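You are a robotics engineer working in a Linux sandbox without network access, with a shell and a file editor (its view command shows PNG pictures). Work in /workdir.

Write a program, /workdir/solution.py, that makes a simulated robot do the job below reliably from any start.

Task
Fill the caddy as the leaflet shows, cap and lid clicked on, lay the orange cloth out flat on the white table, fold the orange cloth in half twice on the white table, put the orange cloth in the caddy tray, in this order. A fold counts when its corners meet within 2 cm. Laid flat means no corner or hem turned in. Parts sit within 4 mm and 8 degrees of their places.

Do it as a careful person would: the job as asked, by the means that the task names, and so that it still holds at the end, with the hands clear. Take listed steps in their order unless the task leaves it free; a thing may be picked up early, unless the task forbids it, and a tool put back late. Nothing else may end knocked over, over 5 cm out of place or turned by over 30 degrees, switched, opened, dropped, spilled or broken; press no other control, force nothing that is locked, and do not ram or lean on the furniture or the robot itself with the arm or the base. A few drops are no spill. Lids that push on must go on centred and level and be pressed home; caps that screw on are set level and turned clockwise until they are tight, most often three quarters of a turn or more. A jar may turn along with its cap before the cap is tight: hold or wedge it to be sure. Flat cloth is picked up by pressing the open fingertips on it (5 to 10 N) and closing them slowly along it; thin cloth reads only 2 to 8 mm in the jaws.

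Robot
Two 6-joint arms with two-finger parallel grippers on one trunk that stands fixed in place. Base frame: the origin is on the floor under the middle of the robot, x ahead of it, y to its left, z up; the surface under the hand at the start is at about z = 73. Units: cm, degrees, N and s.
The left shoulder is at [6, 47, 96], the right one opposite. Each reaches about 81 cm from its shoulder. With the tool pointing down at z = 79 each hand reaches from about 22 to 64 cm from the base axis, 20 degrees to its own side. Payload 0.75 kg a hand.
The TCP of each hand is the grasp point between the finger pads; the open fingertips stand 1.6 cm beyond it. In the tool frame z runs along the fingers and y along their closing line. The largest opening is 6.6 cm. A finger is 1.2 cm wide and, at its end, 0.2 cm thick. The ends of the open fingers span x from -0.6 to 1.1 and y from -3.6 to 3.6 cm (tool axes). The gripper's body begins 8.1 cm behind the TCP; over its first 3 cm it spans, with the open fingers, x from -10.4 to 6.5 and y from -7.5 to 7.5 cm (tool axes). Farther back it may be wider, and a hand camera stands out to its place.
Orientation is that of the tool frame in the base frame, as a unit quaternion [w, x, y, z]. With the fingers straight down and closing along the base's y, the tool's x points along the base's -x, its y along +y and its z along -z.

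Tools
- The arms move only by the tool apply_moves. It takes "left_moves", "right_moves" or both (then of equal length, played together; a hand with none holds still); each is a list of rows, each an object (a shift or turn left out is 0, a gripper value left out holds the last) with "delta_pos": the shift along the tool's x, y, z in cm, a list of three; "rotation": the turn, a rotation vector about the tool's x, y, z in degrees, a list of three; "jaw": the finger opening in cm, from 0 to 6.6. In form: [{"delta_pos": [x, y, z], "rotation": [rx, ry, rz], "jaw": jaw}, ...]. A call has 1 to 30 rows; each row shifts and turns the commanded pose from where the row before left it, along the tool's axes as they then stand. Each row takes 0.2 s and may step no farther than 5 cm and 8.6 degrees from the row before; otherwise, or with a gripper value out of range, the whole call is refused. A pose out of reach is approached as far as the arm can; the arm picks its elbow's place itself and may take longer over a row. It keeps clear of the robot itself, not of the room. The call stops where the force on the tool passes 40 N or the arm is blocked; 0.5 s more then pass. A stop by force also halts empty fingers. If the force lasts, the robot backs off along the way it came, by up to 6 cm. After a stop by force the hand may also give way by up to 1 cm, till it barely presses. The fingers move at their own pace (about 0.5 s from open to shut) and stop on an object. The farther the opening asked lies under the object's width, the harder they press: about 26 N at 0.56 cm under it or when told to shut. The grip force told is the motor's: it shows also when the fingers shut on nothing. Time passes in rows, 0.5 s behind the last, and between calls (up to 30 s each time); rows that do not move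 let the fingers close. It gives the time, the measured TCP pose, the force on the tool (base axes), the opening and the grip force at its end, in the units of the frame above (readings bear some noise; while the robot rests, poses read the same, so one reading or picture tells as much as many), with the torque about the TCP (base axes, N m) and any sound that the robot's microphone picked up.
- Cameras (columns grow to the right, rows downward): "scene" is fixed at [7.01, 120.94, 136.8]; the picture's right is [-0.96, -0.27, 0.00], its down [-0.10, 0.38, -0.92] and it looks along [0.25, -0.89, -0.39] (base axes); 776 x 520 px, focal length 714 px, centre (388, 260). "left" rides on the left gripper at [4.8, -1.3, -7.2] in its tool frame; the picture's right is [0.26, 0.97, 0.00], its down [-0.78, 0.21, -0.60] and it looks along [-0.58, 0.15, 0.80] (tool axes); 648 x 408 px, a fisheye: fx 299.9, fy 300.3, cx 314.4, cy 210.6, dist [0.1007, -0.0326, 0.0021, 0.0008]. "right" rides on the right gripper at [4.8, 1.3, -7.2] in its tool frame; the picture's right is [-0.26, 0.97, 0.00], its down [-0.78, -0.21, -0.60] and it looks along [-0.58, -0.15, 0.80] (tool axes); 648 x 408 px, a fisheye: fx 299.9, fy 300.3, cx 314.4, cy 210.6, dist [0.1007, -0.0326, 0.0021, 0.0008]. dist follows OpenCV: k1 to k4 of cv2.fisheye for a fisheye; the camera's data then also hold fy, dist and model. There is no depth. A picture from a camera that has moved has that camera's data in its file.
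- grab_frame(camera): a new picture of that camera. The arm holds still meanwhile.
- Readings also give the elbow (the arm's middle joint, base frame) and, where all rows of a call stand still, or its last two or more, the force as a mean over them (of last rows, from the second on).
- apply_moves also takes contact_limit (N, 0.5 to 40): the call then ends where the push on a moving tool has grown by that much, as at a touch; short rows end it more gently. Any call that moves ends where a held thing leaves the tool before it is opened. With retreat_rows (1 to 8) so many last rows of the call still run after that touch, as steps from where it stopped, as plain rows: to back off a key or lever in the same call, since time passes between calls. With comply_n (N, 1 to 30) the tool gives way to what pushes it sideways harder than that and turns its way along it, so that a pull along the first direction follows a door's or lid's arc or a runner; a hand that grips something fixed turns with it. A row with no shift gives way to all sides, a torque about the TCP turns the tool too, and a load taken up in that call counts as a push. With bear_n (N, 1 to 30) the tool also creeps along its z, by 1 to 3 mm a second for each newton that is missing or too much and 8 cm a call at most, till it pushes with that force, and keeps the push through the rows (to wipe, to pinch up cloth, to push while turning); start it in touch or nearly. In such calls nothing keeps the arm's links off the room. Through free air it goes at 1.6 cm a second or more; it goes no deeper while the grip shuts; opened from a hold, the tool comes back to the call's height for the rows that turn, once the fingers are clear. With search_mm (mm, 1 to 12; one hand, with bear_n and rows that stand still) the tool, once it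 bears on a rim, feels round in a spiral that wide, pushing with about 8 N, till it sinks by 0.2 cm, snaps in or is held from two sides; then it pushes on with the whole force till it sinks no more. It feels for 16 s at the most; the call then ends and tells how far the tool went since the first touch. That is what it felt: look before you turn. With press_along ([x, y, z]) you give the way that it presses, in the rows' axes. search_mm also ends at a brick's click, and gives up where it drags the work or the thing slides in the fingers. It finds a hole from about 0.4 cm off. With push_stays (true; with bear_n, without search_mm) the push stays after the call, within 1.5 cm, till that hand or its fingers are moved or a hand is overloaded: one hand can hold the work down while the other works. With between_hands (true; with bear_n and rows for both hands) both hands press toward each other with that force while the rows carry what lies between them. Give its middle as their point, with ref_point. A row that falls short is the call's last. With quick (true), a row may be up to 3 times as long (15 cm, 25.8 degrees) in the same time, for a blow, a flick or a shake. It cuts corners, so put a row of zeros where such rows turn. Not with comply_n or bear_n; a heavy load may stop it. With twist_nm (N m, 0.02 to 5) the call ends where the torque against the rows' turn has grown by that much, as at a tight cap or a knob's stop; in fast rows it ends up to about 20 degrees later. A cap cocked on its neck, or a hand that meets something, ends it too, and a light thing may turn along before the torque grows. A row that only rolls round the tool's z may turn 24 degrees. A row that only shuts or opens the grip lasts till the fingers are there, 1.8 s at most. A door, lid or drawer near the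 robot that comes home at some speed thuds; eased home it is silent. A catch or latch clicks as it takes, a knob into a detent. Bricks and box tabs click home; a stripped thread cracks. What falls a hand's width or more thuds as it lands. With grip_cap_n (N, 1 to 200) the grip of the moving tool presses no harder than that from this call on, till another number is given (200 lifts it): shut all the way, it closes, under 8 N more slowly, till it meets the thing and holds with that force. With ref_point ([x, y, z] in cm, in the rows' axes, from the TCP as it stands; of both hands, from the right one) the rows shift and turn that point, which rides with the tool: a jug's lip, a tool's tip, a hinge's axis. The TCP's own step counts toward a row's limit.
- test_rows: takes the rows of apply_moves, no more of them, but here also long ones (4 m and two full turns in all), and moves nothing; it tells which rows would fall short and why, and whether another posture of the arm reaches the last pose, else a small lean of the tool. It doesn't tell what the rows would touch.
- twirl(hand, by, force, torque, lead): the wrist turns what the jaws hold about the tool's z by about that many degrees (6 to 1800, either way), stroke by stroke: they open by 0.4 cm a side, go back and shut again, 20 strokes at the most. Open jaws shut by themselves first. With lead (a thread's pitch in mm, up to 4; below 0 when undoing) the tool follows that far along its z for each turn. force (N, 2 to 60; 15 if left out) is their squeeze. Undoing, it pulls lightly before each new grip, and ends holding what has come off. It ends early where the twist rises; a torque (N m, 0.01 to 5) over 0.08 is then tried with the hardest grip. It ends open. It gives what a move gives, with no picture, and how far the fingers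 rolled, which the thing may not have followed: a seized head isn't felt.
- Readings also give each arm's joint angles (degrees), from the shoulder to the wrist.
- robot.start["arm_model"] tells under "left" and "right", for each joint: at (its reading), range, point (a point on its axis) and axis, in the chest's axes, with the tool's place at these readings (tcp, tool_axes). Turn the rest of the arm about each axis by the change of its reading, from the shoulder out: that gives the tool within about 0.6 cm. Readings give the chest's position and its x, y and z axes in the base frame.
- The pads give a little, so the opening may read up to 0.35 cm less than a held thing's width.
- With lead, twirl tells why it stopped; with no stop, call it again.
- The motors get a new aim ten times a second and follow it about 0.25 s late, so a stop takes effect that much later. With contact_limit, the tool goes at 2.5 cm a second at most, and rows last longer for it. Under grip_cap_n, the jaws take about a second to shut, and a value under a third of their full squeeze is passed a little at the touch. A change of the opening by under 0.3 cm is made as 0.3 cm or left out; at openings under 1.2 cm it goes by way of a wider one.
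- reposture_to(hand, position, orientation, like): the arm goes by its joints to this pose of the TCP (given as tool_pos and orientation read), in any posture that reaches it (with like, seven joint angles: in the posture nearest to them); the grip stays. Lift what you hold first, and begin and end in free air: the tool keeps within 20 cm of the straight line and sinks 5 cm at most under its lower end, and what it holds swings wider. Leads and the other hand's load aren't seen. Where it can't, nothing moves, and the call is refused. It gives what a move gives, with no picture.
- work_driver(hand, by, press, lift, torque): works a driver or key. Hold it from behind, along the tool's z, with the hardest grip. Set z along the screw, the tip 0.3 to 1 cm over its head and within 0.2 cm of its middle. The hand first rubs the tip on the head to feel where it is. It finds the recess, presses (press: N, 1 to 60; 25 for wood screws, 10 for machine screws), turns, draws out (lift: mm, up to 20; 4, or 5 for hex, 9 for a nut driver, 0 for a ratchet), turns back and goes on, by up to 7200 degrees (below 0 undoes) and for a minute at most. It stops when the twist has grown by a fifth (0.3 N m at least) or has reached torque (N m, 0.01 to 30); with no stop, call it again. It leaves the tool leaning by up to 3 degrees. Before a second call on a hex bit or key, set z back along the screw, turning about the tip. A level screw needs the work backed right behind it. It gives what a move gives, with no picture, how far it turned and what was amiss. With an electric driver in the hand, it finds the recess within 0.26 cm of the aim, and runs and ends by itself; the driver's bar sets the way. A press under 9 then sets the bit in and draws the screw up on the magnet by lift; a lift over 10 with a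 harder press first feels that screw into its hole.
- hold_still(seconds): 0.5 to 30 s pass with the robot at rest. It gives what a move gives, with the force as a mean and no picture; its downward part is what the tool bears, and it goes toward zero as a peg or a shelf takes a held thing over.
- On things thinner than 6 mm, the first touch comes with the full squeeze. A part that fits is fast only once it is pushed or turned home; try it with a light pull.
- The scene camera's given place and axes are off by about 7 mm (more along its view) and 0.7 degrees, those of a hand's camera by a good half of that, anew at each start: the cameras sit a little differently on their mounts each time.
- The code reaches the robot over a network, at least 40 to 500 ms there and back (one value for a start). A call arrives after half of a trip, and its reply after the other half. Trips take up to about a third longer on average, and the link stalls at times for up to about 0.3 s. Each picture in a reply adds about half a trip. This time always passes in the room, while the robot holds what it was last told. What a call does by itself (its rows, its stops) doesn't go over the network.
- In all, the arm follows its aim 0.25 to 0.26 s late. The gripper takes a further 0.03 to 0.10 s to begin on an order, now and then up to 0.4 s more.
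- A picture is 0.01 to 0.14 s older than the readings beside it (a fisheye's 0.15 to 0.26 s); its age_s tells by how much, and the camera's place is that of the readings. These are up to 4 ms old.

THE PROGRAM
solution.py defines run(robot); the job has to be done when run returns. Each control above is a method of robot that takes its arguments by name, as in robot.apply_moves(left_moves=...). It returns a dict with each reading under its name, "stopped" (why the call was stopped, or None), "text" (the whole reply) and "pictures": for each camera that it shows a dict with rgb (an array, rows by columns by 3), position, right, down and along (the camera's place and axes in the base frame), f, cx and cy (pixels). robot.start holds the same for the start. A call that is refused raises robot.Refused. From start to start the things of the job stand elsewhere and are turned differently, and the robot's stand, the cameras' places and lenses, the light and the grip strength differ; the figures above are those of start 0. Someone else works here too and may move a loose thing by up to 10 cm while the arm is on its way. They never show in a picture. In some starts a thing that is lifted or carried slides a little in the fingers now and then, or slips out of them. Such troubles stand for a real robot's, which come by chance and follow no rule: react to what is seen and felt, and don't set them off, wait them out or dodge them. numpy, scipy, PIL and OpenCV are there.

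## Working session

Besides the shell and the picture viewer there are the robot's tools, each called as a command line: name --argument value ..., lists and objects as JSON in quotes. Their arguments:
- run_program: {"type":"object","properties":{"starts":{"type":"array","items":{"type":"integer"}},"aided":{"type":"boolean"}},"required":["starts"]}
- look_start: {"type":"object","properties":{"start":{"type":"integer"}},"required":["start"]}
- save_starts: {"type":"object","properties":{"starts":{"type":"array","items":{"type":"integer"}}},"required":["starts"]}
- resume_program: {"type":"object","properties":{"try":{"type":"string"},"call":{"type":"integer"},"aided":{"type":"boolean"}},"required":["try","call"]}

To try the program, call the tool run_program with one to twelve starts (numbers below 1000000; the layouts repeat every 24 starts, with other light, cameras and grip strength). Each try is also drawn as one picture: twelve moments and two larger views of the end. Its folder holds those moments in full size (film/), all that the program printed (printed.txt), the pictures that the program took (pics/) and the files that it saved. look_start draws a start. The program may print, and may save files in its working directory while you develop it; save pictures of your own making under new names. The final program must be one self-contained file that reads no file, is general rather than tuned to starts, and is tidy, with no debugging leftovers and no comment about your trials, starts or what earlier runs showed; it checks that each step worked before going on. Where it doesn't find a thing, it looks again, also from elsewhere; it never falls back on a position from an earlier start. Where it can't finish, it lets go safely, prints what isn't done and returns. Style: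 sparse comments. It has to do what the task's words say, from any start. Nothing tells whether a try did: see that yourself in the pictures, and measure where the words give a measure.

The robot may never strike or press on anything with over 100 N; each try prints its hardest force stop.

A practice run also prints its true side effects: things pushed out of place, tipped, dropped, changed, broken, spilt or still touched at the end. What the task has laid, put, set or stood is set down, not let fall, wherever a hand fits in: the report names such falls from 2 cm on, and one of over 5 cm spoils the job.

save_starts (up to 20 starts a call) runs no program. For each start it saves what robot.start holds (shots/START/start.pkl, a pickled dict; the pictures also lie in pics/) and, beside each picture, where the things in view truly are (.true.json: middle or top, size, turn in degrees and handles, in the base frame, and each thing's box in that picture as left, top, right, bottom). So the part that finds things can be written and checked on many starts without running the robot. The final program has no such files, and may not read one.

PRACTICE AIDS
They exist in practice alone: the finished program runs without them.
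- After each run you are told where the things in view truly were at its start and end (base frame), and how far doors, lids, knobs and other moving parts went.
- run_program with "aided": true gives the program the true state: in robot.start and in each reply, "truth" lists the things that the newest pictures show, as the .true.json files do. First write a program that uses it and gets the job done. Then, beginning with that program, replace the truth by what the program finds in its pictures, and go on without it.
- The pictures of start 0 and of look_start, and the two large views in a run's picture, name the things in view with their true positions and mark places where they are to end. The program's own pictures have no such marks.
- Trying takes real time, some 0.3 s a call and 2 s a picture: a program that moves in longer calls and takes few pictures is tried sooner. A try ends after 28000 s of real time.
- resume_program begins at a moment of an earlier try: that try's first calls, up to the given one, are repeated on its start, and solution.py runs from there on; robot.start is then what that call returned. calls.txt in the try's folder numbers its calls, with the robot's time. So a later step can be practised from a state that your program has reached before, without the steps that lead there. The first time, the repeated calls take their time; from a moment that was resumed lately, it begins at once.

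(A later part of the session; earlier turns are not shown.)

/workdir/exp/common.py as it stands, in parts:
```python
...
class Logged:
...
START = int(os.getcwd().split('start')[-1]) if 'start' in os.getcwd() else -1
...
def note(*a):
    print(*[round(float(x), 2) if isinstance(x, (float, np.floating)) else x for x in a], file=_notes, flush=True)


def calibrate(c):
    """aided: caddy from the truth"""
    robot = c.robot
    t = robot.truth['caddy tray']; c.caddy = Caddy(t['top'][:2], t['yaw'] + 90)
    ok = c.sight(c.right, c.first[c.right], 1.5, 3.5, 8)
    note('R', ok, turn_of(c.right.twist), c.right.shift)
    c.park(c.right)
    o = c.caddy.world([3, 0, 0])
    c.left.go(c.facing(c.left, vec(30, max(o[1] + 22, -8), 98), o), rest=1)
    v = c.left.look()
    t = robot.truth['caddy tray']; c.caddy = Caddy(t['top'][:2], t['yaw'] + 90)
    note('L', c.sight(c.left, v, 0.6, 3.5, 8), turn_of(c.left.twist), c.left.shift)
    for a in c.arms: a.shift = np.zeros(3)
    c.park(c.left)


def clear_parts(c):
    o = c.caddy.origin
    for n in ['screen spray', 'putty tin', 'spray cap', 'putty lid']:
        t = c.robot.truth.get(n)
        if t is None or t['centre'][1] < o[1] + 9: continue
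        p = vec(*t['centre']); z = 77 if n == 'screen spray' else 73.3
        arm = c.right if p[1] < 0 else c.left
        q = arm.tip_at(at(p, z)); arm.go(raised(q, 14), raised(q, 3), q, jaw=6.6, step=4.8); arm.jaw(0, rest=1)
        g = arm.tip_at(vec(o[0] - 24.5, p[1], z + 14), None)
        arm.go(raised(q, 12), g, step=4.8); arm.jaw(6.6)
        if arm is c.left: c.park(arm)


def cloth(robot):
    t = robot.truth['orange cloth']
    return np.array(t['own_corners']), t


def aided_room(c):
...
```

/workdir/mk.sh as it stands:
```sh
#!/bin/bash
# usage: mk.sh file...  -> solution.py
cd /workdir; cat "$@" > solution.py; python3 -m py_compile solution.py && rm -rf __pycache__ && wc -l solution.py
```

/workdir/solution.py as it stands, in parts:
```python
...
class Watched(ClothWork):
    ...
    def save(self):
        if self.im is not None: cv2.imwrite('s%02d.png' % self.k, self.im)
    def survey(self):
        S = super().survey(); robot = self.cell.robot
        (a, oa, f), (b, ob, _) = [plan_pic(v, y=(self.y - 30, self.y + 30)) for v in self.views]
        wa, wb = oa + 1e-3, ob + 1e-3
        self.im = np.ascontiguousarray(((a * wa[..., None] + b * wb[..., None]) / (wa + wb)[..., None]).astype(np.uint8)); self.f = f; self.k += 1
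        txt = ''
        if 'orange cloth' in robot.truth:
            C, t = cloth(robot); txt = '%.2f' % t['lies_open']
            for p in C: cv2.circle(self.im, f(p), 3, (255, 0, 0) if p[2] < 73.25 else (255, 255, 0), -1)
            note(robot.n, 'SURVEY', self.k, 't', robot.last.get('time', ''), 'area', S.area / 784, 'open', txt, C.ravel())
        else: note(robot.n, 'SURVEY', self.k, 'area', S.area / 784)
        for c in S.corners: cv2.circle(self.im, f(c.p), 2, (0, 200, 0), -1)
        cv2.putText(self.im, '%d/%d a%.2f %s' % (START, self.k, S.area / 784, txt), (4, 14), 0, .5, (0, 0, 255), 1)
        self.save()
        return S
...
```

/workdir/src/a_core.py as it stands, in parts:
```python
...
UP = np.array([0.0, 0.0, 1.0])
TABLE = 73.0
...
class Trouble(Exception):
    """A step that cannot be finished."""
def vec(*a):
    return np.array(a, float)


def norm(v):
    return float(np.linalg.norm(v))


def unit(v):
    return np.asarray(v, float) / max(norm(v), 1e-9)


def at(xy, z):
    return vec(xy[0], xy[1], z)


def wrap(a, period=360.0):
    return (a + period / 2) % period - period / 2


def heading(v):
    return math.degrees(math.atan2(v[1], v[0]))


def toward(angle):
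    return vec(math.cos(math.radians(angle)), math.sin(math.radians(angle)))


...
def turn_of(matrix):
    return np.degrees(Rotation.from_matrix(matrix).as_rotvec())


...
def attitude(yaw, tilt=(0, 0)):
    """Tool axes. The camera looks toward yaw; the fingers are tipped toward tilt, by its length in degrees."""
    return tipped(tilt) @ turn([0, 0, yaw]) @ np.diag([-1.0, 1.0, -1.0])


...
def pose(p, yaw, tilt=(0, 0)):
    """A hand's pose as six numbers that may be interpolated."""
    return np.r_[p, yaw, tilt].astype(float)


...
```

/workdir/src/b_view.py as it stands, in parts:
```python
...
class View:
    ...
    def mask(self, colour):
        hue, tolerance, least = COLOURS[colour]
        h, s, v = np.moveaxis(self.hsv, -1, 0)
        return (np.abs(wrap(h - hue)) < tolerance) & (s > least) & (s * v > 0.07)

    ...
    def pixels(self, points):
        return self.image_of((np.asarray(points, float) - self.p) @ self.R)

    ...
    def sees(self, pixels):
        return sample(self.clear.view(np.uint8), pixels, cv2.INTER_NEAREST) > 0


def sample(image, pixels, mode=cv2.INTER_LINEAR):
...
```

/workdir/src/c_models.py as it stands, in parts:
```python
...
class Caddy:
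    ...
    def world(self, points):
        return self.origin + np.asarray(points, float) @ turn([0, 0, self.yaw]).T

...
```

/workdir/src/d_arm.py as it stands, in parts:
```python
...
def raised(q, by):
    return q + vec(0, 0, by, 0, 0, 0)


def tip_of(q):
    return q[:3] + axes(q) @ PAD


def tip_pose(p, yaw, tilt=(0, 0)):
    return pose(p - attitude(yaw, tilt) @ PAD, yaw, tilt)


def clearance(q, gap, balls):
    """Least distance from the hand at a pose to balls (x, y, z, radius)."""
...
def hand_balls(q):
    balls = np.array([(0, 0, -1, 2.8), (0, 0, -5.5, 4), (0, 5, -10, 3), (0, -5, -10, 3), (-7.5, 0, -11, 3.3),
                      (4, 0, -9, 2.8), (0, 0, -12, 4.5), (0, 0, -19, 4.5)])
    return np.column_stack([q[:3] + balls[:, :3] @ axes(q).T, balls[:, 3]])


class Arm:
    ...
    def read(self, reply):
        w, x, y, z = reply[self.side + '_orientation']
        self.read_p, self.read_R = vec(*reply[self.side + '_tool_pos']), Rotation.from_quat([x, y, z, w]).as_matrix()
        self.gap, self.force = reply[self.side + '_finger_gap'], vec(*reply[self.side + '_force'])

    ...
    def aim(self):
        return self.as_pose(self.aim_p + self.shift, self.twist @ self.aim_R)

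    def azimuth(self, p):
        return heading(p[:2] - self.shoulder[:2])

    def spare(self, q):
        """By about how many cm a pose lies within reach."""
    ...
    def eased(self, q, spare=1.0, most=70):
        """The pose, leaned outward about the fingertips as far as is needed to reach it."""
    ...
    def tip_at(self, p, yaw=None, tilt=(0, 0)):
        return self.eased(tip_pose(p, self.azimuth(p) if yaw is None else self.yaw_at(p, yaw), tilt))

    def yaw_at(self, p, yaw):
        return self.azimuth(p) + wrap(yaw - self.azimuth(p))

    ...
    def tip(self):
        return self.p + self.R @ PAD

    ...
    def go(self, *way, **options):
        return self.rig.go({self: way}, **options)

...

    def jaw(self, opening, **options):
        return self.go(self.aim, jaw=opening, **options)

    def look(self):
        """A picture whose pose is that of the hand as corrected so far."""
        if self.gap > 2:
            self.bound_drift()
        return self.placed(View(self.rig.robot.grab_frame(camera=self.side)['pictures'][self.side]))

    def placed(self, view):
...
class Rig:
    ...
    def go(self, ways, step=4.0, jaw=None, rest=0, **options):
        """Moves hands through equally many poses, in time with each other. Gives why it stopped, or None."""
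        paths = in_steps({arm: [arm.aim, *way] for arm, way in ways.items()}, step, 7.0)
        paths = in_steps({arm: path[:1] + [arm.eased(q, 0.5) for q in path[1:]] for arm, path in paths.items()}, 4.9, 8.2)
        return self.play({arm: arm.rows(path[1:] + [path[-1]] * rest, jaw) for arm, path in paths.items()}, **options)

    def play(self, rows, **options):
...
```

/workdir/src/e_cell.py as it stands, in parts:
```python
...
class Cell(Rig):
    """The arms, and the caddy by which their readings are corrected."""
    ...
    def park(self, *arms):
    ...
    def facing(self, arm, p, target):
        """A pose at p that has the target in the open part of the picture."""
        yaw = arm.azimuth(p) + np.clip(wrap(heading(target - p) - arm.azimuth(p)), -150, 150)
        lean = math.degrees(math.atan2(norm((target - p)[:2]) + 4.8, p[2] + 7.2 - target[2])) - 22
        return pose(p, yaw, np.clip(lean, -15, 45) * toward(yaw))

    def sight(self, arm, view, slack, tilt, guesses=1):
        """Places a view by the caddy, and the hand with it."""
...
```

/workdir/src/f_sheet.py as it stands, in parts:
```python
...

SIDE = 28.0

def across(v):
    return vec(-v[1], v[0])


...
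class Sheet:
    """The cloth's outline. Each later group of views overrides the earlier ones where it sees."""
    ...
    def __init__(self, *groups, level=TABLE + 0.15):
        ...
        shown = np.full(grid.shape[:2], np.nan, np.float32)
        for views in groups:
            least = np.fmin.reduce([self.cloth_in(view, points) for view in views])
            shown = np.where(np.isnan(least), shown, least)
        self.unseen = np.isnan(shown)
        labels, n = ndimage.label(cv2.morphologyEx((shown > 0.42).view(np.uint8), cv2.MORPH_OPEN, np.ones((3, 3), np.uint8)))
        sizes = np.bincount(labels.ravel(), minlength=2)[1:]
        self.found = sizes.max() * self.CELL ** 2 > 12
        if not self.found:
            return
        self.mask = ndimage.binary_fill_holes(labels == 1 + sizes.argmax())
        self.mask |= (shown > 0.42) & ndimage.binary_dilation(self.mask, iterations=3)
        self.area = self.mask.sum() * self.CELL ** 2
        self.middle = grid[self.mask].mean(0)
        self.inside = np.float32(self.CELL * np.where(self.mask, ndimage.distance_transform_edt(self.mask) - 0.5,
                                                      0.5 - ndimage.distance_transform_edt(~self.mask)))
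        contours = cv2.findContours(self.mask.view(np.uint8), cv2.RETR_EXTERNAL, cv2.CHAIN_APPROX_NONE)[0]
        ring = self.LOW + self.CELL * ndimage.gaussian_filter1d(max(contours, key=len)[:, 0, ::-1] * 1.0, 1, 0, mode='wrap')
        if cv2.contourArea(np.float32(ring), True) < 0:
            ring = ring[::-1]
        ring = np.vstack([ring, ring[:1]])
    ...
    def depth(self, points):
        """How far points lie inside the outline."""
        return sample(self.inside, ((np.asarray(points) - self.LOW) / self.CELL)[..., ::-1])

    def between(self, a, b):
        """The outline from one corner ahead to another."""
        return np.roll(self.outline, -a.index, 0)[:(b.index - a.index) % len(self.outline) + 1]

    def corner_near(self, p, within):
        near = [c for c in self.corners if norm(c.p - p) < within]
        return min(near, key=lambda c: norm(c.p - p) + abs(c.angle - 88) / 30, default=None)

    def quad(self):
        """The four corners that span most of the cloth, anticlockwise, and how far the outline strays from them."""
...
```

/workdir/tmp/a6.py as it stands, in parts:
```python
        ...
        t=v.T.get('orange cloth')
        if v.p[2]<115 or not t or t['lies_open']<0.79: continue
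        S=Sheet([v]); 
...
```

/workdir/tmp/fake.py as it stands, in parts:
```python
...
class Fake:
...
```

```bash
cd /workdir && python3 - <<'E'
import re
p='src/f_sheet.py'; s=open(p).read()
s=s.replace('SIDE = 28.0','SIDE = 27.0')
s=s.replace('''        if not self.found:
            return
''','''        self.corners, self.whole = [], False
        if not self.found:
            return
''')
s=s.replace('''        self.area = self.mask.sum()''','''        self.whole = not (ndimage.binary_dilation(self.mask, iterations=2) & ~self.mask & self.unseen).any()
        self.area = self.mask.sum()''')
open(p,'w').write(s)

p='src/d_arm.py'; s=open(p).read()
s=s.replace('''    def yaw_at(self, p, yaw):''','''    def viewing(self, target, height, yaw, tilt=(0, 0)):
        """A pose that shows the target just short of the gap between the fingers, the camera so far above it."""
        R = attitude(yaw, tilt)
        ray = R @ self.mount.R @ vec(0, -0.25, 1)
        return pose(target + ray * height / ray[2] - R @ self.mount.p, yaw, tilt)

    def yaw_at(self, p, yaw):''')
s=s.replace('''    def jaw(self, opening, **options):''','''    def miss(self, q):
        """What the hand lacks sideways of a pose that it was sent to."""
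        return np.r_[(tip_of(q) - self.tip)[:2], 0, 0, 0, 0]

    def jaw(self, opening, **options):''')
open(p,'w').write(s)
E
cat > src/g_cloth.py <<'E'


# ---------------------------------------------------------------- laying out and folding

class Pinch:
    def __init__(self, arm, q, opening, cost):
        self.arm, self.q, self.opening, self.cost = arm, q, opening, cost
        self.spot = tip_of(q)[:2]
        self.corner = None


class ClothWork:
    OPENING, FORCE, PACE = 4.0, 7, 0.45

    def __init__(self, cell):
        self.cell, self.left, self.right = cell, cell.left, cell.right
        self.front, self.back, right_end, left_end = cell.free_table()
        self.y = float(np.clip(0, right_end + 20, max(right_end + 20, left_end - 24)))
        self.far = min(self.back - 3, 6 + math.sqrt(68 ** 2 - (35 + abs(self.y)) ** 2))
        self.views, self.held_at, self.middle = [], None, vec(self.front + 26, self.y - 5)

    def survey(self):
        for _ in range(2):
            target = at(np.clip(self.middle, (38, self.y - 4), (50, self.y + 4)), TABLE)
            self.cell.go({arm: [raised(arm.aim, max(0, 80 - arm.aim[2])),
                                arm.viewing(target, 48, -85 * arm.sign, (0, -7 * arm.sign))]
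                          for arm in self.cell.arms}, step=4.8, jaw=6.6, rest=1)
            self.views = [[self.right.look()]]
            sheet = Sheet(*self.views)
            if not sheet.whole:
                self.views.insert(0, [self.left.look()])
                sheet = Sheet(*self.views)
            if sheet.found:
                self.middle = sheet.middle
                if sheet.whole:
                    break
        if not sheet.found:
            raise Trouble('the cloth was not found')
        return sheet

    def plan_pinch(self, arm, sheet, spot, closing, opening, spin=0.0, turns=range(-90, 90, 15), others=(), margin=0.7):
        """The best pinch near a spot with both fingertips on the cloth, or None.

        closing: the heading that the fingers should close along; spin: how far the hand will be turned after.
        """
        balls = np.vstack([self.cell.obstacles(), *[hand_balls(q) for q in others]])
        middles = spot + np.moveaxis(np.mgrid[-7:7.1:0.2, -7:7.1:0.2], 0, -1).reshape(-1, 2)
        best = None
        for off in turns:
            line = toward(closing + off)
            ends = [s * (opening / 2 + 0.1) * line + t * across(line) for s in (-1, 1) for t in (-0.5, 0.5)]
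            inside = np.min([sheet.depth(middles + end) for end in ends], axis=0)
            costs = np.linalg.norm(middles - spot, axis=1) + 5 * np.maximum(margin - inside, 0) + 0.02 * abs(off)
            p = at(middles[costs.argmin()], TABLE)
            for yaw in (arm.yaw_at(p, closing + off + s) for s in (-90, 90)):
                for lean in sorted(range(-36, 37, 3), key=abs):
                    cost = costs.min() + 0.02 * abs(lean) + 0.006 * abs(yaw + spin)
                    if best and cost > best.cost or abs(yaw + spin - arm.azimuth(vec(42, self.y))) > 150:
                        break
                    q = tip_pose(p, yaw, lean * toward(yaw))
                    if arm.spare(q) > 0.8 and min(clearance(raised(q, z), opening, balls) for z in (0, 4)) > 0.8:
                        best = Pinch(arm, q, opening, cost)
                        break
        return best

    def hover(self, pinches):
        ways = {}
        for pinch in pinches:
            over = pinch.arm.eased(raised(pinch.q, 10))
            ways[pinch.arm] = [raised(over, np.clip(pinch.arm.aim[2] - over[2], 0, 7)), over]
        self.cell.go(ways, step=4.8, jaw=6.6, rest=1)

    def settings(self, plan, attempt):
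        return plan.opening + 0.5 * attempt, self.FORCE + 1.5 * attempt, self.PACE

    def pinch(self, plan, spot, margin=0.7):
        """Looks closely from above the planned pinch, then presses and closes. Gives the pinch that holds, or None."""
        arm = plan.arm
        for attempt in range(3):
            sheet = Sheet(*self.views, [arm.look()])
            opening, force, pace = self.settings(plan, attempt)
            corner = sheet.corner_near(spot, 3.0)
            spot = corner.p if corner else spot
            pinch = sheet.found and self.plan_pinch(arm, sheet, spot, plan.q[3] + 90, opening, -plan.q[3], (0, -15, 15),
                                                    margin=margin + 0.2 * attempt)
            if not pinch:
                return None
            q = pinch.q - np.r_[0.2 * toward(arm.azimuth(pinch.q)), 0, 0, 0, 0]
            arm.go(raised(q, 5), raised(q, 0.6), jaw=opening)
            jaws = np.linspace(opening, 0, int(opening / pace) + 1)[1:]
            rows = [{}] * 4 + [{'jaw': float(j), 'delta_pos': [0, 0, 0.002]} for j in jaws] + [{}] * 2
            self.cell.play({arm: rows}, bear_n=force, press_along=(-UP @ arm.R).tolist())
            self.note_pinch(pinch, sheet, attempt)
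            if 0.08 < arm.gap < 1.4:
                pinch.spot, pinch.corner = arm.tip[:2], spot
                return pinch
            arm.go(raised(pinch.q, 3), jaw=2.0)
            self.hover([pinch])
        return None

    def note_pinch(self, *a):
        pass

    def release(self, pinches):
        self.cell.play({p.arm: [{'jaw': float(j), 'delta_pos': [0, 0, -0.002]} for j in np.linspace(0.8, p.opening + 0.5, 3)]
                        + p.arm.rows([raised(p.arm.aim, z) for z in (0, 1.5, 3.5, 7)]) for p in pinches})

    def plan_pair(self, sheet, a, b):
        """Pinches at two spots, the left hand's first, and the turn that sets them side by side."""
        a, b = (a, b) if a[1] > b[1] else (b, a)
        spin = wrap(90 - heading(a - b))
        first = self.plan_pinch(self.left, sheet, a, heading(a - b), self.OPENING, spin)
        second = first and self.plan_pinch(self.right, sheet, b, heading(a - b), self.OPENING, spin, others=[first.q])
        if second and norm(first.spot - second.spot) > 8 and max(first.cost, second.cost) < 8:
            return (first, second), (a, b), spin
        return None

    def choices(self, sheet, again):
        """Pairs of spots to lift the cloth by, the likeliest first. again: the edge held last is to be preferred."""
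        pairs = []
        for a, b in itertools.permutations(sheet.corners, 2):
            length, line = norm(b.p - a.p), unit(b.p - a.p)
            edge = sheet.between(a, b)
            stray = np.abs((edge - a.p) @ across(line)).max()
            if self.held_at is not None and 13 < length < SIDE + 2.5 and stray < 2.5 and len(edge) * sheet.STEP < 1.3 * length:
                was_held = max(abs(a.p[0] - self.held_at), abs(b.p[0] - self.held_at)) < 7
                if sheet.area < 0.7 * SIDE ** 2:
                    score = length / SIDE + 0.3 * (a.trueness + b.trueness) - 0.12 * stray - was_held + 0.2 * abs(line[1])
                else:
                    score = (0.25 * min(length - 25.5, 0) + 0.3 * (a.trueness + b.trueness) - 0.1 * stray
                             + 0.2 * abs(line[1]) + 0.3 * was_held * (1 if again else -1) + 2)
                pairs.append((1 + score, a.p, b.p))
            elif length > 12 and a.index < b.index:
                spots = [c.p + np.clip(max(c.runs) - 3, 0, 4) * c.sides[int(np.argmax(c.runs))] for c in (a, b)]
                sharp = sum(np.clip((130 - c.angle) / 40, 0, 1) - 0.3 * min(c.blunt, 2) for c in (a, b))
                pairs.append((length / 40 + 0.2 * sharp + 0.2 * abs(line[1]), *spots))
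        return [pair[1:] for pair in sorted(pairs, key=lambda pair: -pair[0])]

    def side_by_side(self, yaws, x, span, z):
        """Poses of both hands, leaned apart as far as they need to be."""
        for lean in range(0, 40, 4):
            poses = {arm: arm.tip_at(vec(x, self.y + arm.sign * span / 2, TABLE + z), yaw, (0, -arm.sign * lean))
                     for arm, yaw in yaws.items()}
            if clearance(poses[self.left], 0.2, hand_balls(poses[self.right])) > 2.5:
                break
        return poses

    def carry(self, yaws, span, way, **options):
        poses = [self.side_by_side(yaws, x, span, z) for x, z in way]
        return self.cell.go({arm: [p[arm] for p in poses] for arm in yaws}, **options)

    def holding(self):
        return min(self.left.gap, self.right.gap) > 0.08

    WIPE = False

    def spread(self, sheet, plans, spots, spin):
        """Lifts the cloth by two spots, draws it taut and trails it onto the table."""
        self.hover(plans)
        pinches = []
        for plan, spot in zip(plans, spots):
            pinches.append(self.pinch(plan, spot))
            if not pinches[-1]:
                return self.release([p for p in pinches if p] or plans)
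        a, b = (p.spot for p in pinches)
        yaws = {p.arm: p.q[3] + spin for p in pinches}
        span = norm(a - b) - 1.5
        near = self.front + 3
        # A nearly flat cloth is turned over, so that what was tucked under it trails behind and falls open.
        outward = ((sheet.middle - (a + b) / 2) @ across(unit(a - b)) > 2.5) != (sheet.area > 0.7 * SIDE ** 2)
        wipe = self.WIPE and sheet.area > 0.45 * SIDE ** 2
        outward |= wipe
        start, end = (self.front - 1, min(self.far - 1.5, self.front + 31)) if outward else (self.far, near)
        aloft = max(start, self.front + 6)
        high = self.side_by_side(yaws, aloft, span, 30)
        self.cell.go({arm: [raised(arm.aim, 8), (raised(arm.aim, 30) + q) / 2, q] for arm, q in high.items()})
        while span < 37 and self.holding():
            wanted = span + 2.5
            self.carry(yaws, wanted, [(aloft, 30)])
            span = min(wanted, norm(self.left.tip - self.right.tip) + 0.5)
            self.note_stretch(wanted, span)
            if wanted - span > 0.7:
                span -= 1.2
                break
        self.note_hang()
        hang = np.interp(span, (25, 33), (25.5, 19))
        arch = ((0, 1.1), (0.04, 0.92), (0.23, 0.88), (0.44, 0.76), (0.64, 0.59), (0.8, 0.39), (0.92, 0.2), (0.98, 0.06), (1, 0.015))
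        way = [(start + share * (end - start), hang * z) for share, z in arch]
        if wipe and self.holding():
            self.carry(yaws, span, [(self.front - 3.5, 30), (self.front - 3.5, 30), (self.front - 3.5, 17)], step=2.5)
            self.note_hang()
            way = [(self.front + 15, 16)] + way[4:]
        if self.holding() and self.carry(yaws, span, way, step=3) is None:
            self.held_at = end
            self.middle = vec(end - np.sign(end - start) * hang / 2, self.y)
        else:
            self.carry(yaws, span, [(self.front + 17, 2)])
            self.held_at, self.middle = None, vec(self.front + 17, self.y)
        self.release(pinches)

    def note_stretch(self, *a):
        pass

    def note_hang(self, *a):
        pass

    def shake_out(self, sheet):
        """Lifts the cloth by one corner and trails it across the middle of the table."""
        plans = [(self.plan_pinch(arm, sheet, c.p, heading(sum(c.sides)) + 90, self.OPENING), c)
                 for c in sheet.corners for arm in self.cell.arms]
        plans = [(plan, c) for plan, c in plans if plan]
        if not plans:
            raise Trouble('the cloth is out of reach')
        plan, corner = min(plans, key=lambda pc: pc[0].cost + pc[1].angle / 30)
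        arm = plan.arm
        self.hover([plan])
        pinch = self.pinch(plan, corner.p)
        if pinch:
            way = [arm.tip_at(vec(self.front + x, self.y + arm.sign * y, TABLE + z)) for x, y, z in
                   ((19, -8, 38), (19, -6, 31), (17, 8, 17), (15, 16, 4), (14.5, 17, 0.4))]
            self.cell.park(*[other for other in self.cell.arms if other is not arm])
            arm.go(raised(arm.aim, 8), raised(arm.aim, 22), *way)
            self.release([pinch])
            self.middle = vec(self.front + 17, self.y)
        self.held_at = None

    def is_flat(self, sheet):
        corners, stray = sheet.quad()
        if stray > 2.0 or sheet.area < 0.9 * SIDE ** 2:
            return False
        sides = np.linalg.norm(corners - np.roll(corners, 1, 0), axis=1)
        return sides.min() > SIDE - 2.5 and np.linalg.norm(corners[:2] - corners[2:], axis=1).min() > 1.414 * SIDE - 3

    def lay_flat(self):
        areas, again = [], True
        for _ in range(14):
            sheet = self.survey()
            if self.is_flat(sheet):
                return sheet
            areas.append(sheet.area)
            plan = next(filter(None, (self.plan_pair(sheet, a, b) for a, b in self.choices(sheet, again)[:8])), None)
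            stuck = len(areas) > 2 and max(areas[-2:]) < min(areas[-3] + 40, 0.6 * SIDE ** 2)
            if plan and not stuck:
                self.spread(sheet, *plan)
                again = not again or sheet.area < 0.7 * SIDE ** 2
            else:
                self.shake_out(sheet)
                areas = []
        raise Trouble('the cloth would not lie flat')

    FOLD_LEAN = 20

    def first_fold(self, sheet):
        """Takes the far edge over to the near one."""
        corners = sheet.quad()[0]
        order = corners[np.argsort(corners[:, 0])]
        near, far = (pair[np.argsort(-pair[:, 1])] for pair in (order[:2], order[2:]))
        closing = heading(far[0] - far[1])
        plans = [self.plan_pinch(arm, sheet, p, closing, self.OPENING, turns=(0, -15, 15, -30, 30))
                 for arm, p in zip(self.cell.arms, far)]
        self.hover(plans)
        pinches = [self.pinch(plan, p) for plan, p in zip(plans, far)]
        if not all(pinches):
            return self.release([p for p in pinches if p] or plans)
        targets = [target + pinch.corner - source for pinch, source, target in zip(pinches, far, near)]

        def look_again(pinch, target):
            corner = Sheet([pinch.arm.look()]).corner_near(target, 2.5)
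            return corner.p if corner else target

        self.fold_over(pinches, targets, unit(near.mean(0) - far.mean(0)), look_again)
        self.middle = (3 * near.mean(0) + far.mean(0)) / 4

    def fold_over(self, pinches, targets, way, look_again):
        def pose_at(pinch, p, z, lean):
            return pinch.arm.tip_at(at(p, TABLE + z), pinch.q[3], -lean * way)

        def landing(pinch, target):
            inset = pinch.spot - pinch.corner
            return target + inset - 2 * (inset @ way) * way

        ends = [landing(*pair) for pair in zip(pinches, targets)]
        arch = ((0.03, 3), (0.15, 6.5), (0.35, 9.3), (0.55, 9.8), (0.72, 7.5), (0.83, 5))
        self.cell.go({p.arm: [pose_at(p, p.spot + s * (end - p.spot), z, 5) for s, z in arch]
                      for p, end in zip(pinches, ends)}, step=2.5, rest=1)
        seen = [look_again(*pair) for pair in zip(pinches, targets)]
        ends = [landing(*pair) for pair in zip(pinches, seen)]
        self.note_fold(pinches, ends, targets, seen)
        above = {p.arm: pose_at(p, end, 1.6, self.FOLD_LEAN) for p, end in zip(pinches, ends)}
        self.cell.go({p.arm: [pose_at(p, end - 1.5 * way, 3, self.FOLD_LEAN), above[p.arm]]
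                      for p, end in zip(pinches, ends)}, step=2)
        self.cell.go({arm: [raised(q, -1.1) + 0.7 * arm.miss(q)] for arm, q in above.items()}, rest=1)
        self.note_fold(pinches, ends, None, None)
        self.release(pinches)

    def note_fold(self, *a):
        pass

    WIDE = 5.0

    @staticmethod
    def ends_of(sheet):
        """The middles of the right and the left end of a folded cloth."""
        corners = cv2.boxPoints(cv2.minAreaRect(np.float32(sheet.outline))).astype(float)
        order = corners[np.argsort(corners[:, 1])]
        return order[:2].mean(0), order[2:].mean(0)

    def pinch_end(self, arm, sheet, spot, way):
        plan = self.plan_pinch(arm, sheet, spot, heading(way) + 90, self.WIDE, -arm.azimuth(spot), (0,), margin=1.2)
        self.hover([plan])
        return self.pinch(plan, spot, 1.2)

    def second_fold(self, sheet):
        """Takes one end over to the other."""
        ends = self.ends_of(sheet)
        arm = max(self.cell.arms, key=lambda arm: min(arm.spare(tip_pose(at(p, TABLE), arm.azimuth(p))) for p in ends))
        target, source = ends[::-arm.sign]
        way = unit(target - source)
        self.cell.park(*[other for other in self.cell.arms if other is not arm])
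        pinch = self.pinch_end(arm, sheet, source, way)
        if pinch:
            self.fold_over([pinch], [target], way, lambda pinch, target: pinch.arm.look() and target)
            self.middle = (3 * target + source) / 4
        return arm

    def stow(self, sheet, folder):
        arm, caddy = self.right, self.cell.caddy
        loose, spine = self.ends_of(sheet)[::-folder.sign]
        way = unit(spine - loose)
        self.cell.park(self.left)
        pinch = self.pinch_end(arm, sheet, spine, way)
        if pinch:
            side = np.sign(way[1])
            yaw = pinch.q[3] + wrap(caddy.yaw + 90 * side - heading(way))
            poses = [arm.tip_at(caddy.world([0, side * y, z]), yaw) for y, z in
                     ((-6.5, 18), (-6.5, 13.5), (-4, 11.8), (0, 9), (3, 5.5), (5, 1.2))]
            arm.go(arm.tip_at(at(pinch.spot - 3 * way, TABLE + 8), pinch.q[3]),
                   arm.tip_at(at(pinch.spot - 9 * way, TABLE + 18), pinch.q[3]), poses[0], step=3, rest=1)
            self.note_hang()
            arm.go(*poses[1:], step=2)
            self.release([pinch])
E
cat > exp/clothlog.py <<'E'

def plan_pic(v, x=(20, 66), y=(-32, 36), cell=0.16):
    g = np.stack(np.meshgrid(np.arange(x[1], x[0], -cell), np.arange(y[1], y[0], -cell), indexing='ij'), -1)
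    px = v.pixels(np.dstack([g, np.full(g.shape[:2], 73.2)]))
    im = sample(v.rgb / v.white * 215, px); ok = v.sees(px)
    return np.clip(im, 0, 255)[:, :, ::-1], ok, lambda p: tuple(int(round(a)) for a in ((y[1] - p[1]) / cell, (x[1] - p[0]) / cell))


class Watched(ClothWork):
    k = 0; im = None; used = None
    def save(self):
        if self.im is not None: cv2.imwrite('s%02d.png' % self.k, self.im)
    def dump(self):
        c = self.cell
        st = dict(arms={a.side: {k: v for k, v in vars(a).items() if k not in ('rig', 'mount')} for a in c.arms},
                  mounts={a.side: vars(a.mount) for a in c.arms}, caddy=(c.caddy.origin, c.caddy.yaw), truth=c.robot.truth,
                  work=dict(held_at=self.held_at, middle=self.middle))
        pickle.dump(st, open('state%03d.pkl' % c.robot.n, 'wb'))
    def survey(self):
        S = super().survey(); robot = self.cell.robot
        a, oa, f = plan_pic(self.views[-1][0], y=(self.y - 25, self.y + 25))
        self.im = np.ascontiguousarray(a.astype(np.uint8)); self.f = f; self.k += 1
        txt = ''
        if 'orange cloth' in robot.truth:
            C, t = cloth(robot); txt = '%.2f' % t['lies_open']
            for i, p in enumerate(C): cv2.circle(self.im, f(p), 3, [(255, 0, 0), (255, 255, 0), (255, 0, 255), (255, 255, 255)][i], -1 if p[2] < 73.22 else 1)
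            note(robot.n, 'SURVEY', self.k, 'area', S.area / 729, 'open', txt, C.round(1).ravel(), 'flat', self.is_flat(S), 'stray', S.quad()[1])
        else: note(robot.n, 'SURVEY', self.k, 'area', S.area / 729)
        for c in S.corners: cv2.circle(self.im, f(c.p), 1, (0, 200, 0), -1)
        cv2.putText(self.im, '%d/%d a%.2f %s' % (START, self.k, S.area / 729, txt), (4, 14), 0, .5, (0, 0, 255), 1)
        self.save(); self.dump()
        return S
    def note_pinch(self, p, sheet, attempt):
        arm = p.arm; line = toward(p.q[3] + 90) * p.opening / 2; t = arm.tip[:2]
        m = min(sheet.depth(t + line), sheet.depth(t - line))
        note(self.cell.robot.n, ' pinch', arm.side[0], attempt, p.spot.round(1), 'off', (arm.tip - at(p.spot, 73)).round(1), 'yaw', round(p.q[3]), 'lean', round(norm(p.q[4:])), 'op', p.opening, 'margin', float(m), 'GAP', arm.gap, self.used)
        col = (0, 0, 0) if arm.gap > 0.08 else (0, 0, 255)
        cv2.line(self.im, self.f(t + line), self.f(t - line), col, 1); cv2.putText(self.im, '%.2f' % arm.gap, self.f(t + (1.5, 2)), 0, .35, col, 1); self.save()
    def note_stretch(self, wanted, span):
        note('   stretch', wanted, span, self.left.gap, self.right.gap)
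    def note_hang(self):
        self.right.look()
        if 'orange cloth' in self.cell.robot.truth: note(self.cell.robot.n, '   hang', self.right.tip.round(1), cloth(self.cell.robot)[0].ravel())
    def note_fold(self, pinches, ends, targets, seen):
        for i, (p, e) in enumerate(zip(pinches, ends)):
            if seen is None: p.arm.look()
            note(self.cell.robot.n, '   fold', p.arm.side[0], 'tip', p.arm.tip.round(1), 'end', e.round(1), 'gap', p.arm.gap, *([] if seen is None else ['target', targets[i].round(1), 'seen', seen[i].round(1)]))
        if 'orange cloth' in self.cell.robot.truth: note('      ', cloth(self.cell.robot)[0].ravel())
    def shake_out(self, sheet):
        note('  SHAKE'); super().shake_out(sheet)
E
python3 - <<'E'
p='/workdir/exp/common.py'; s=open(p).read()
a=s.index('def calibrate(c)'); b=s.index('def cloth(robot)')
s=s[:a]+'''def calibrate(c):
    """aided: caddy from the truth"""
    robot = c.robot
    t = robot.truth['caddy tray']; c.caddy = Caddy(t['top'][:2], t['yaw'] + 90)
    c.sight(c.right, c.first[c.right], 1.5, 3.5, 8)
    c.park(c.left)
    for arm in (c.right, c.left):
        o = c.caddy.world([3, 0, 0])
        arm.go(c.facing(arm, vec(28, o[1] if arm is c.right else max(o[1] + 22, -8), 102), o), rest=1)
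        v = arm.look()
        t = robot.truth['caddy tray']; c.caddy = Caddy(t['top'][:2], t['yaw'] + 90)
        ok = c.sight(arm, v, 0.6, 3.5, 8); arm.shift = np.zeros(3); v = arm.placed(v)
        c.sight(arm, v, 0.1, 2.0, 4)
        note(arm.side[0].upper(), ok, turn_of(arm.twist), arm.shift)
        c.park(arm)


def clear_parts(c):
    o = c.caddy.origin; last = None
    for n in ['screen spray', 'putty tin', 'spray cap', 'putty lid']:
        t = c.robot.truth.get(n)
        if t is None or t['centre'][1] < o[1] + 7: continue
        p = vec(*t['centre']); z = 77 if n == 'screen spray' else 72.9
        arm = c.right if p[1] < 0 else c.left
        if last not in (None, arm): c.park(last)
        last = arm
        q = arm.tip_at(at(p, z)); arm.go(raised(q, 14), raised(q, 3), q, jaw=6.6, step=4.8); arm.jaw(0, rest=1)
        g = arm.tip_at(vec(o[0] - 24, p[1], z + 14), None)
        arm.go(raised(q, 12), g, step=4.8); arm.jaw(6.6)


'''+s[b:]
open(p,'w').write(s)
E
cat > exp/c5.py <<'E'

def run(robot):
    robot = Logged(robot)
    c = Cell(robot)
    calibrate(c); aided_room(c); clear_parts(c)
    w = Watched(c)
    w.FOLD_LEAN = (20, 0, 28)[START % 3]
    w.WIPE = START % 2 == 1
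    rng = np.random.default_rng(START)
    def settings(plan, attempt):
        w.used = (float(rng.choice([3.2, 4.8])) if plan.opening == w.OPENING else plan.opening, int(rng.choice([6, 10])), float(rng.choice([0.32, 0.6])))
        return w.used
    w.settings = settings
    n = [0]; flat = w.is_flat
    def is_flat(sheet):
        return flat(sheet) or (w.k >= 5 and sheet.area > 0.8 * 729 and sheet.quad()[0] is not None)
    w.is_flat = is_flat
    survey = w.survey
    def limited():
        S = survey()
        if w.k > 5 and not w.is_flat(S): raise Trouble('enough')
        return S
    w.survey = limited
    try:
        sheet = w.lay_flat()
    except Trouble as e:
        note(e); return
    w.survey = survey
    note('FLAT')
    w.first_fold(sheet)
    arm = w.second_fold(w.survey())
    w.stow(w.survey(), arm); w.right.go(w.right.viewing(c.caddy.origin, 30, 20), jaw=6.6, rest=1); w.right.look(); note('END', cloth(robot)[0].ravel(), c.caddy.origin)
E
./mk.sh src/*.py exp/common.py exp/clothlog.py exp/c5.py
cat > tmp/f4.py <<'E'
import sys,os; sys.path[:0]=['/workdir','/workdir/tmp']; os.makedirs('/tmp/x_start1',exist_ok=True); os.chdir('/tmp/x_start1')
import fake, solution as S, time
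f=fake.Fake(0); shapes=[[(44,8),(47,-2),(54,-11),(60,-8),(60,6)],[(29,-14),(47,3),(29,21)],[(32,-11),(56,-10),(55,17),(31,16)],[(28,-11),(55,-10),(54,17),(27,16)],[(28,-11),(42,-10.5),(41,17.5),(27,17)],[(28,-11),(42,-10.5),(41.5,3.5),(27.5,3)]]
k=[-1]; f.shape=lambda: shapes[max(0,k[0])]
old=S.ClothWork.survey
def sv(self): k[0]+=1; return old(self)
S.ClothWork.survey=sv
t=time.time(); S.run(f); print(''.join(l[:150].rstrip()+'\n' for l in open('notes.txt') if 'stretch' not in l)); print(f.calls,f.r['time'],time.time()-t)
E
python3 tmp/f4.py
```

```text
1407 solution.py
R False [ 4.03  0.35 -4.03] [0. 0. 0.]
L False [0. 0. 0.] [0. 0. 0.]
23 SURVEY 1 area 0.33 open 0.30 [ 44.5   8.4  74.   47.2   2.6  73.1  54.4 -11.3  73.1  58.9   3.6  75. ] flat False stray 2.01
27  pinch l 0 [48.8  5.2] off [-0.1  0.1  0.6] yaw 9 lean 6 op 3.2 margin 0.81 GAP 0.16 (3.2, 10, 0.6)
30  pinch r 0 [54.1 -4. ] off [-0.1 -0.1  0.6] yaw 39 lean 21 op 4.8 margin 1.04 GAP 0.16 (4.8, 6, 0.32)
44    hang [ 59.3 -15.2 103.6] [ 44.5   8.4  74.   47.2   2.6  73.1  54.4 -11.3  73.1  58.9   3.6  75. ]
48 SURVEY 2 area 0.5 open 0.30 [ 44.5   8.4  74.   47.2   2.6  73.1  54.4 -11.3  73.1  58.9   3.6  75. ] flat False stray 99.0
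52  pinch l 0 [32.7 20.4] off [-0.1  0.1  1.2] yaw 54 lean 0 op 4.8 margin -3.11 GAP 0.16 (4.8, 10, 0.32)
55  pinch r 0 [45.5  6.2] off [-0.1 -0.2  1.2] yaw 39 lean 27 op 3.2 margin 0.78 GAP 0.16 (3.2, 10, 0.32)
65    hang [ 30.8 -14.4 103.6] [ 44.5   8.4  74.   47.2   2.6  73.1  54.4 -11.3  73.1  58.9   3.6  75. ]
67    hang [ 21.3 -14.4  90.6] [ 44.5   8.4  74.   47.2   2.6  73.1  54.4 -11.3  73.1  58.9   3.6  75. ]
71 SURVEY 3 area 1.02 open 0.30 [ 44.5   8.4  74.   47.2   2.6  73.1  54.4 -11.3  73.1  58.9   3.6  75. ] flat False stray 0.37
75  pinch l 0 [51.5 19. ] off [-0.2  0.1  1.2] yaw 12 lean 0 op 3.2 margin 1.22 GAP 0.16 (3.2, 10, 0.32)
78  pinch r 0 [54.8 -5.3] off [-0.1 -0.1  1.2] yaw -3 lean 27 op 3.2 margin 0.7 GAP 0.16 (3.2, 10, 0.6)
86    hang [ 30.8 -14.6 103.6] [ 44.5   8.4  74.   47.2   2.6  73.1  54.4 -11.3  73.1  58.9   3.6  75. ]
88    hang [ 21.3 -14.6  90.6] [ 44.5   8.4  74.   47.2   2.6  73.1  54.4 -11.3  73.1  58.9   3.6  75. ]
93 SURVEY 4 area 1.16 open 0.30 [ 44.5   8.4  74.   47.2   2.6  73.1  54.4 -11.3  73.1  58.9   3.6  75. ] flat True stray 1.15
FLAT
97  pinch l 0 [52.7 14.6] off [-0.2  0.1  1.2] yaw -3 lean 0 op 3.2 margin 0.82 GAP 0.16 (3.2, 6, 0.6)
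100  pinch r 0 [54.1 -6.3] off [-0.1 -0.1  1.2] yaw -3 lean 21 op 4.8 margin 0.46 GAP 0.16 (4.8, 10, 0.6)
103    fold l tip [36.5 15.2 78.6] end [33.2 15.3] gap 0.16 target [28.6 22.5] seen [28.6 22.5]
103    fold r tip [31.5 -5.8 78.6] end [28.3 -7.5] gap 0.16 target [26.6 -8.5] seen [ 27.9 -10.4]
       [ 44.5   8.4  74.   47.2   2.6  73.1  54.4 -11.3  73.1  58.9   3.6  75. ]
106    fold l tip [33.2 15.3 74.1] end [33.2 15.3] gap 0.16
107    fold r tip [28.3 -7.5 74.1] end [28.3 -7.5] gap 0.16
       [ 44.5   8.4  74.   47.2   2.6  73.1  54.4 -11.3  73.1  58.9   3.6  75. ]
110 SURVEY 5 area 0.61 open 0.30 [ 44.5   8.4  74.   47.2   2.6  73.1  54.4 -11.3  73.1  58.9   3.6  75. ] flat False stray 0.22
115  pinch l 0 [35.5 -7.7] off [-0.1  0.2  1.2] yaw -92 lean 12 op 5.0 margin 3.06 GAP 0.16 (5.0, 10, 0.32)
117    fold l tip [36.3 17.2 78.6] end [36.5 22.3] gap 0.16 target [36.6 22.4] seen [36.6 22.4]
       [ 44.5   8.4  74.   47.2   2.6  73.1  54.4 -11.3  73.1  58.9   3.6  75. ]
120    fold l tip [36.5 22.3 74.1] end [36.5 22.3] gap 0.16
       [ 44.5   8.4  74.   47.2   2.6  73.1  54.4 -11.3  73.1  58.9   3.6  75. ]
123 SURVEY 6 area 0.29 open 0.30 [ 44.5   8.4  74.   47.2   2.6  73.1  54.4 -11.3  73.1  58.9   3.6  75. ] flat False stray 0.24
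128  pinch r 0 [35.4 -7.7] off [-0.1 -0.2  1.2] yaw 88 lean 0 op 5.0 margin 1.67 GAP 0.16 (5.0, 6, 0.6)
130    hang [ 45.3 -18.5  91.6] [ 44.5   8.4  74.   47.2   2.6  73.1  54.4 -11.3  73.1  58.9   3.6  75. ]
END [ 44.5   8.4  74.   47.2   2.6  73.1  54.4 -11.3  73.1  58.9   3.6  75. ] [ 45.3 -25.   73. ]

102 243.59999999999985 4.364532470703125
```

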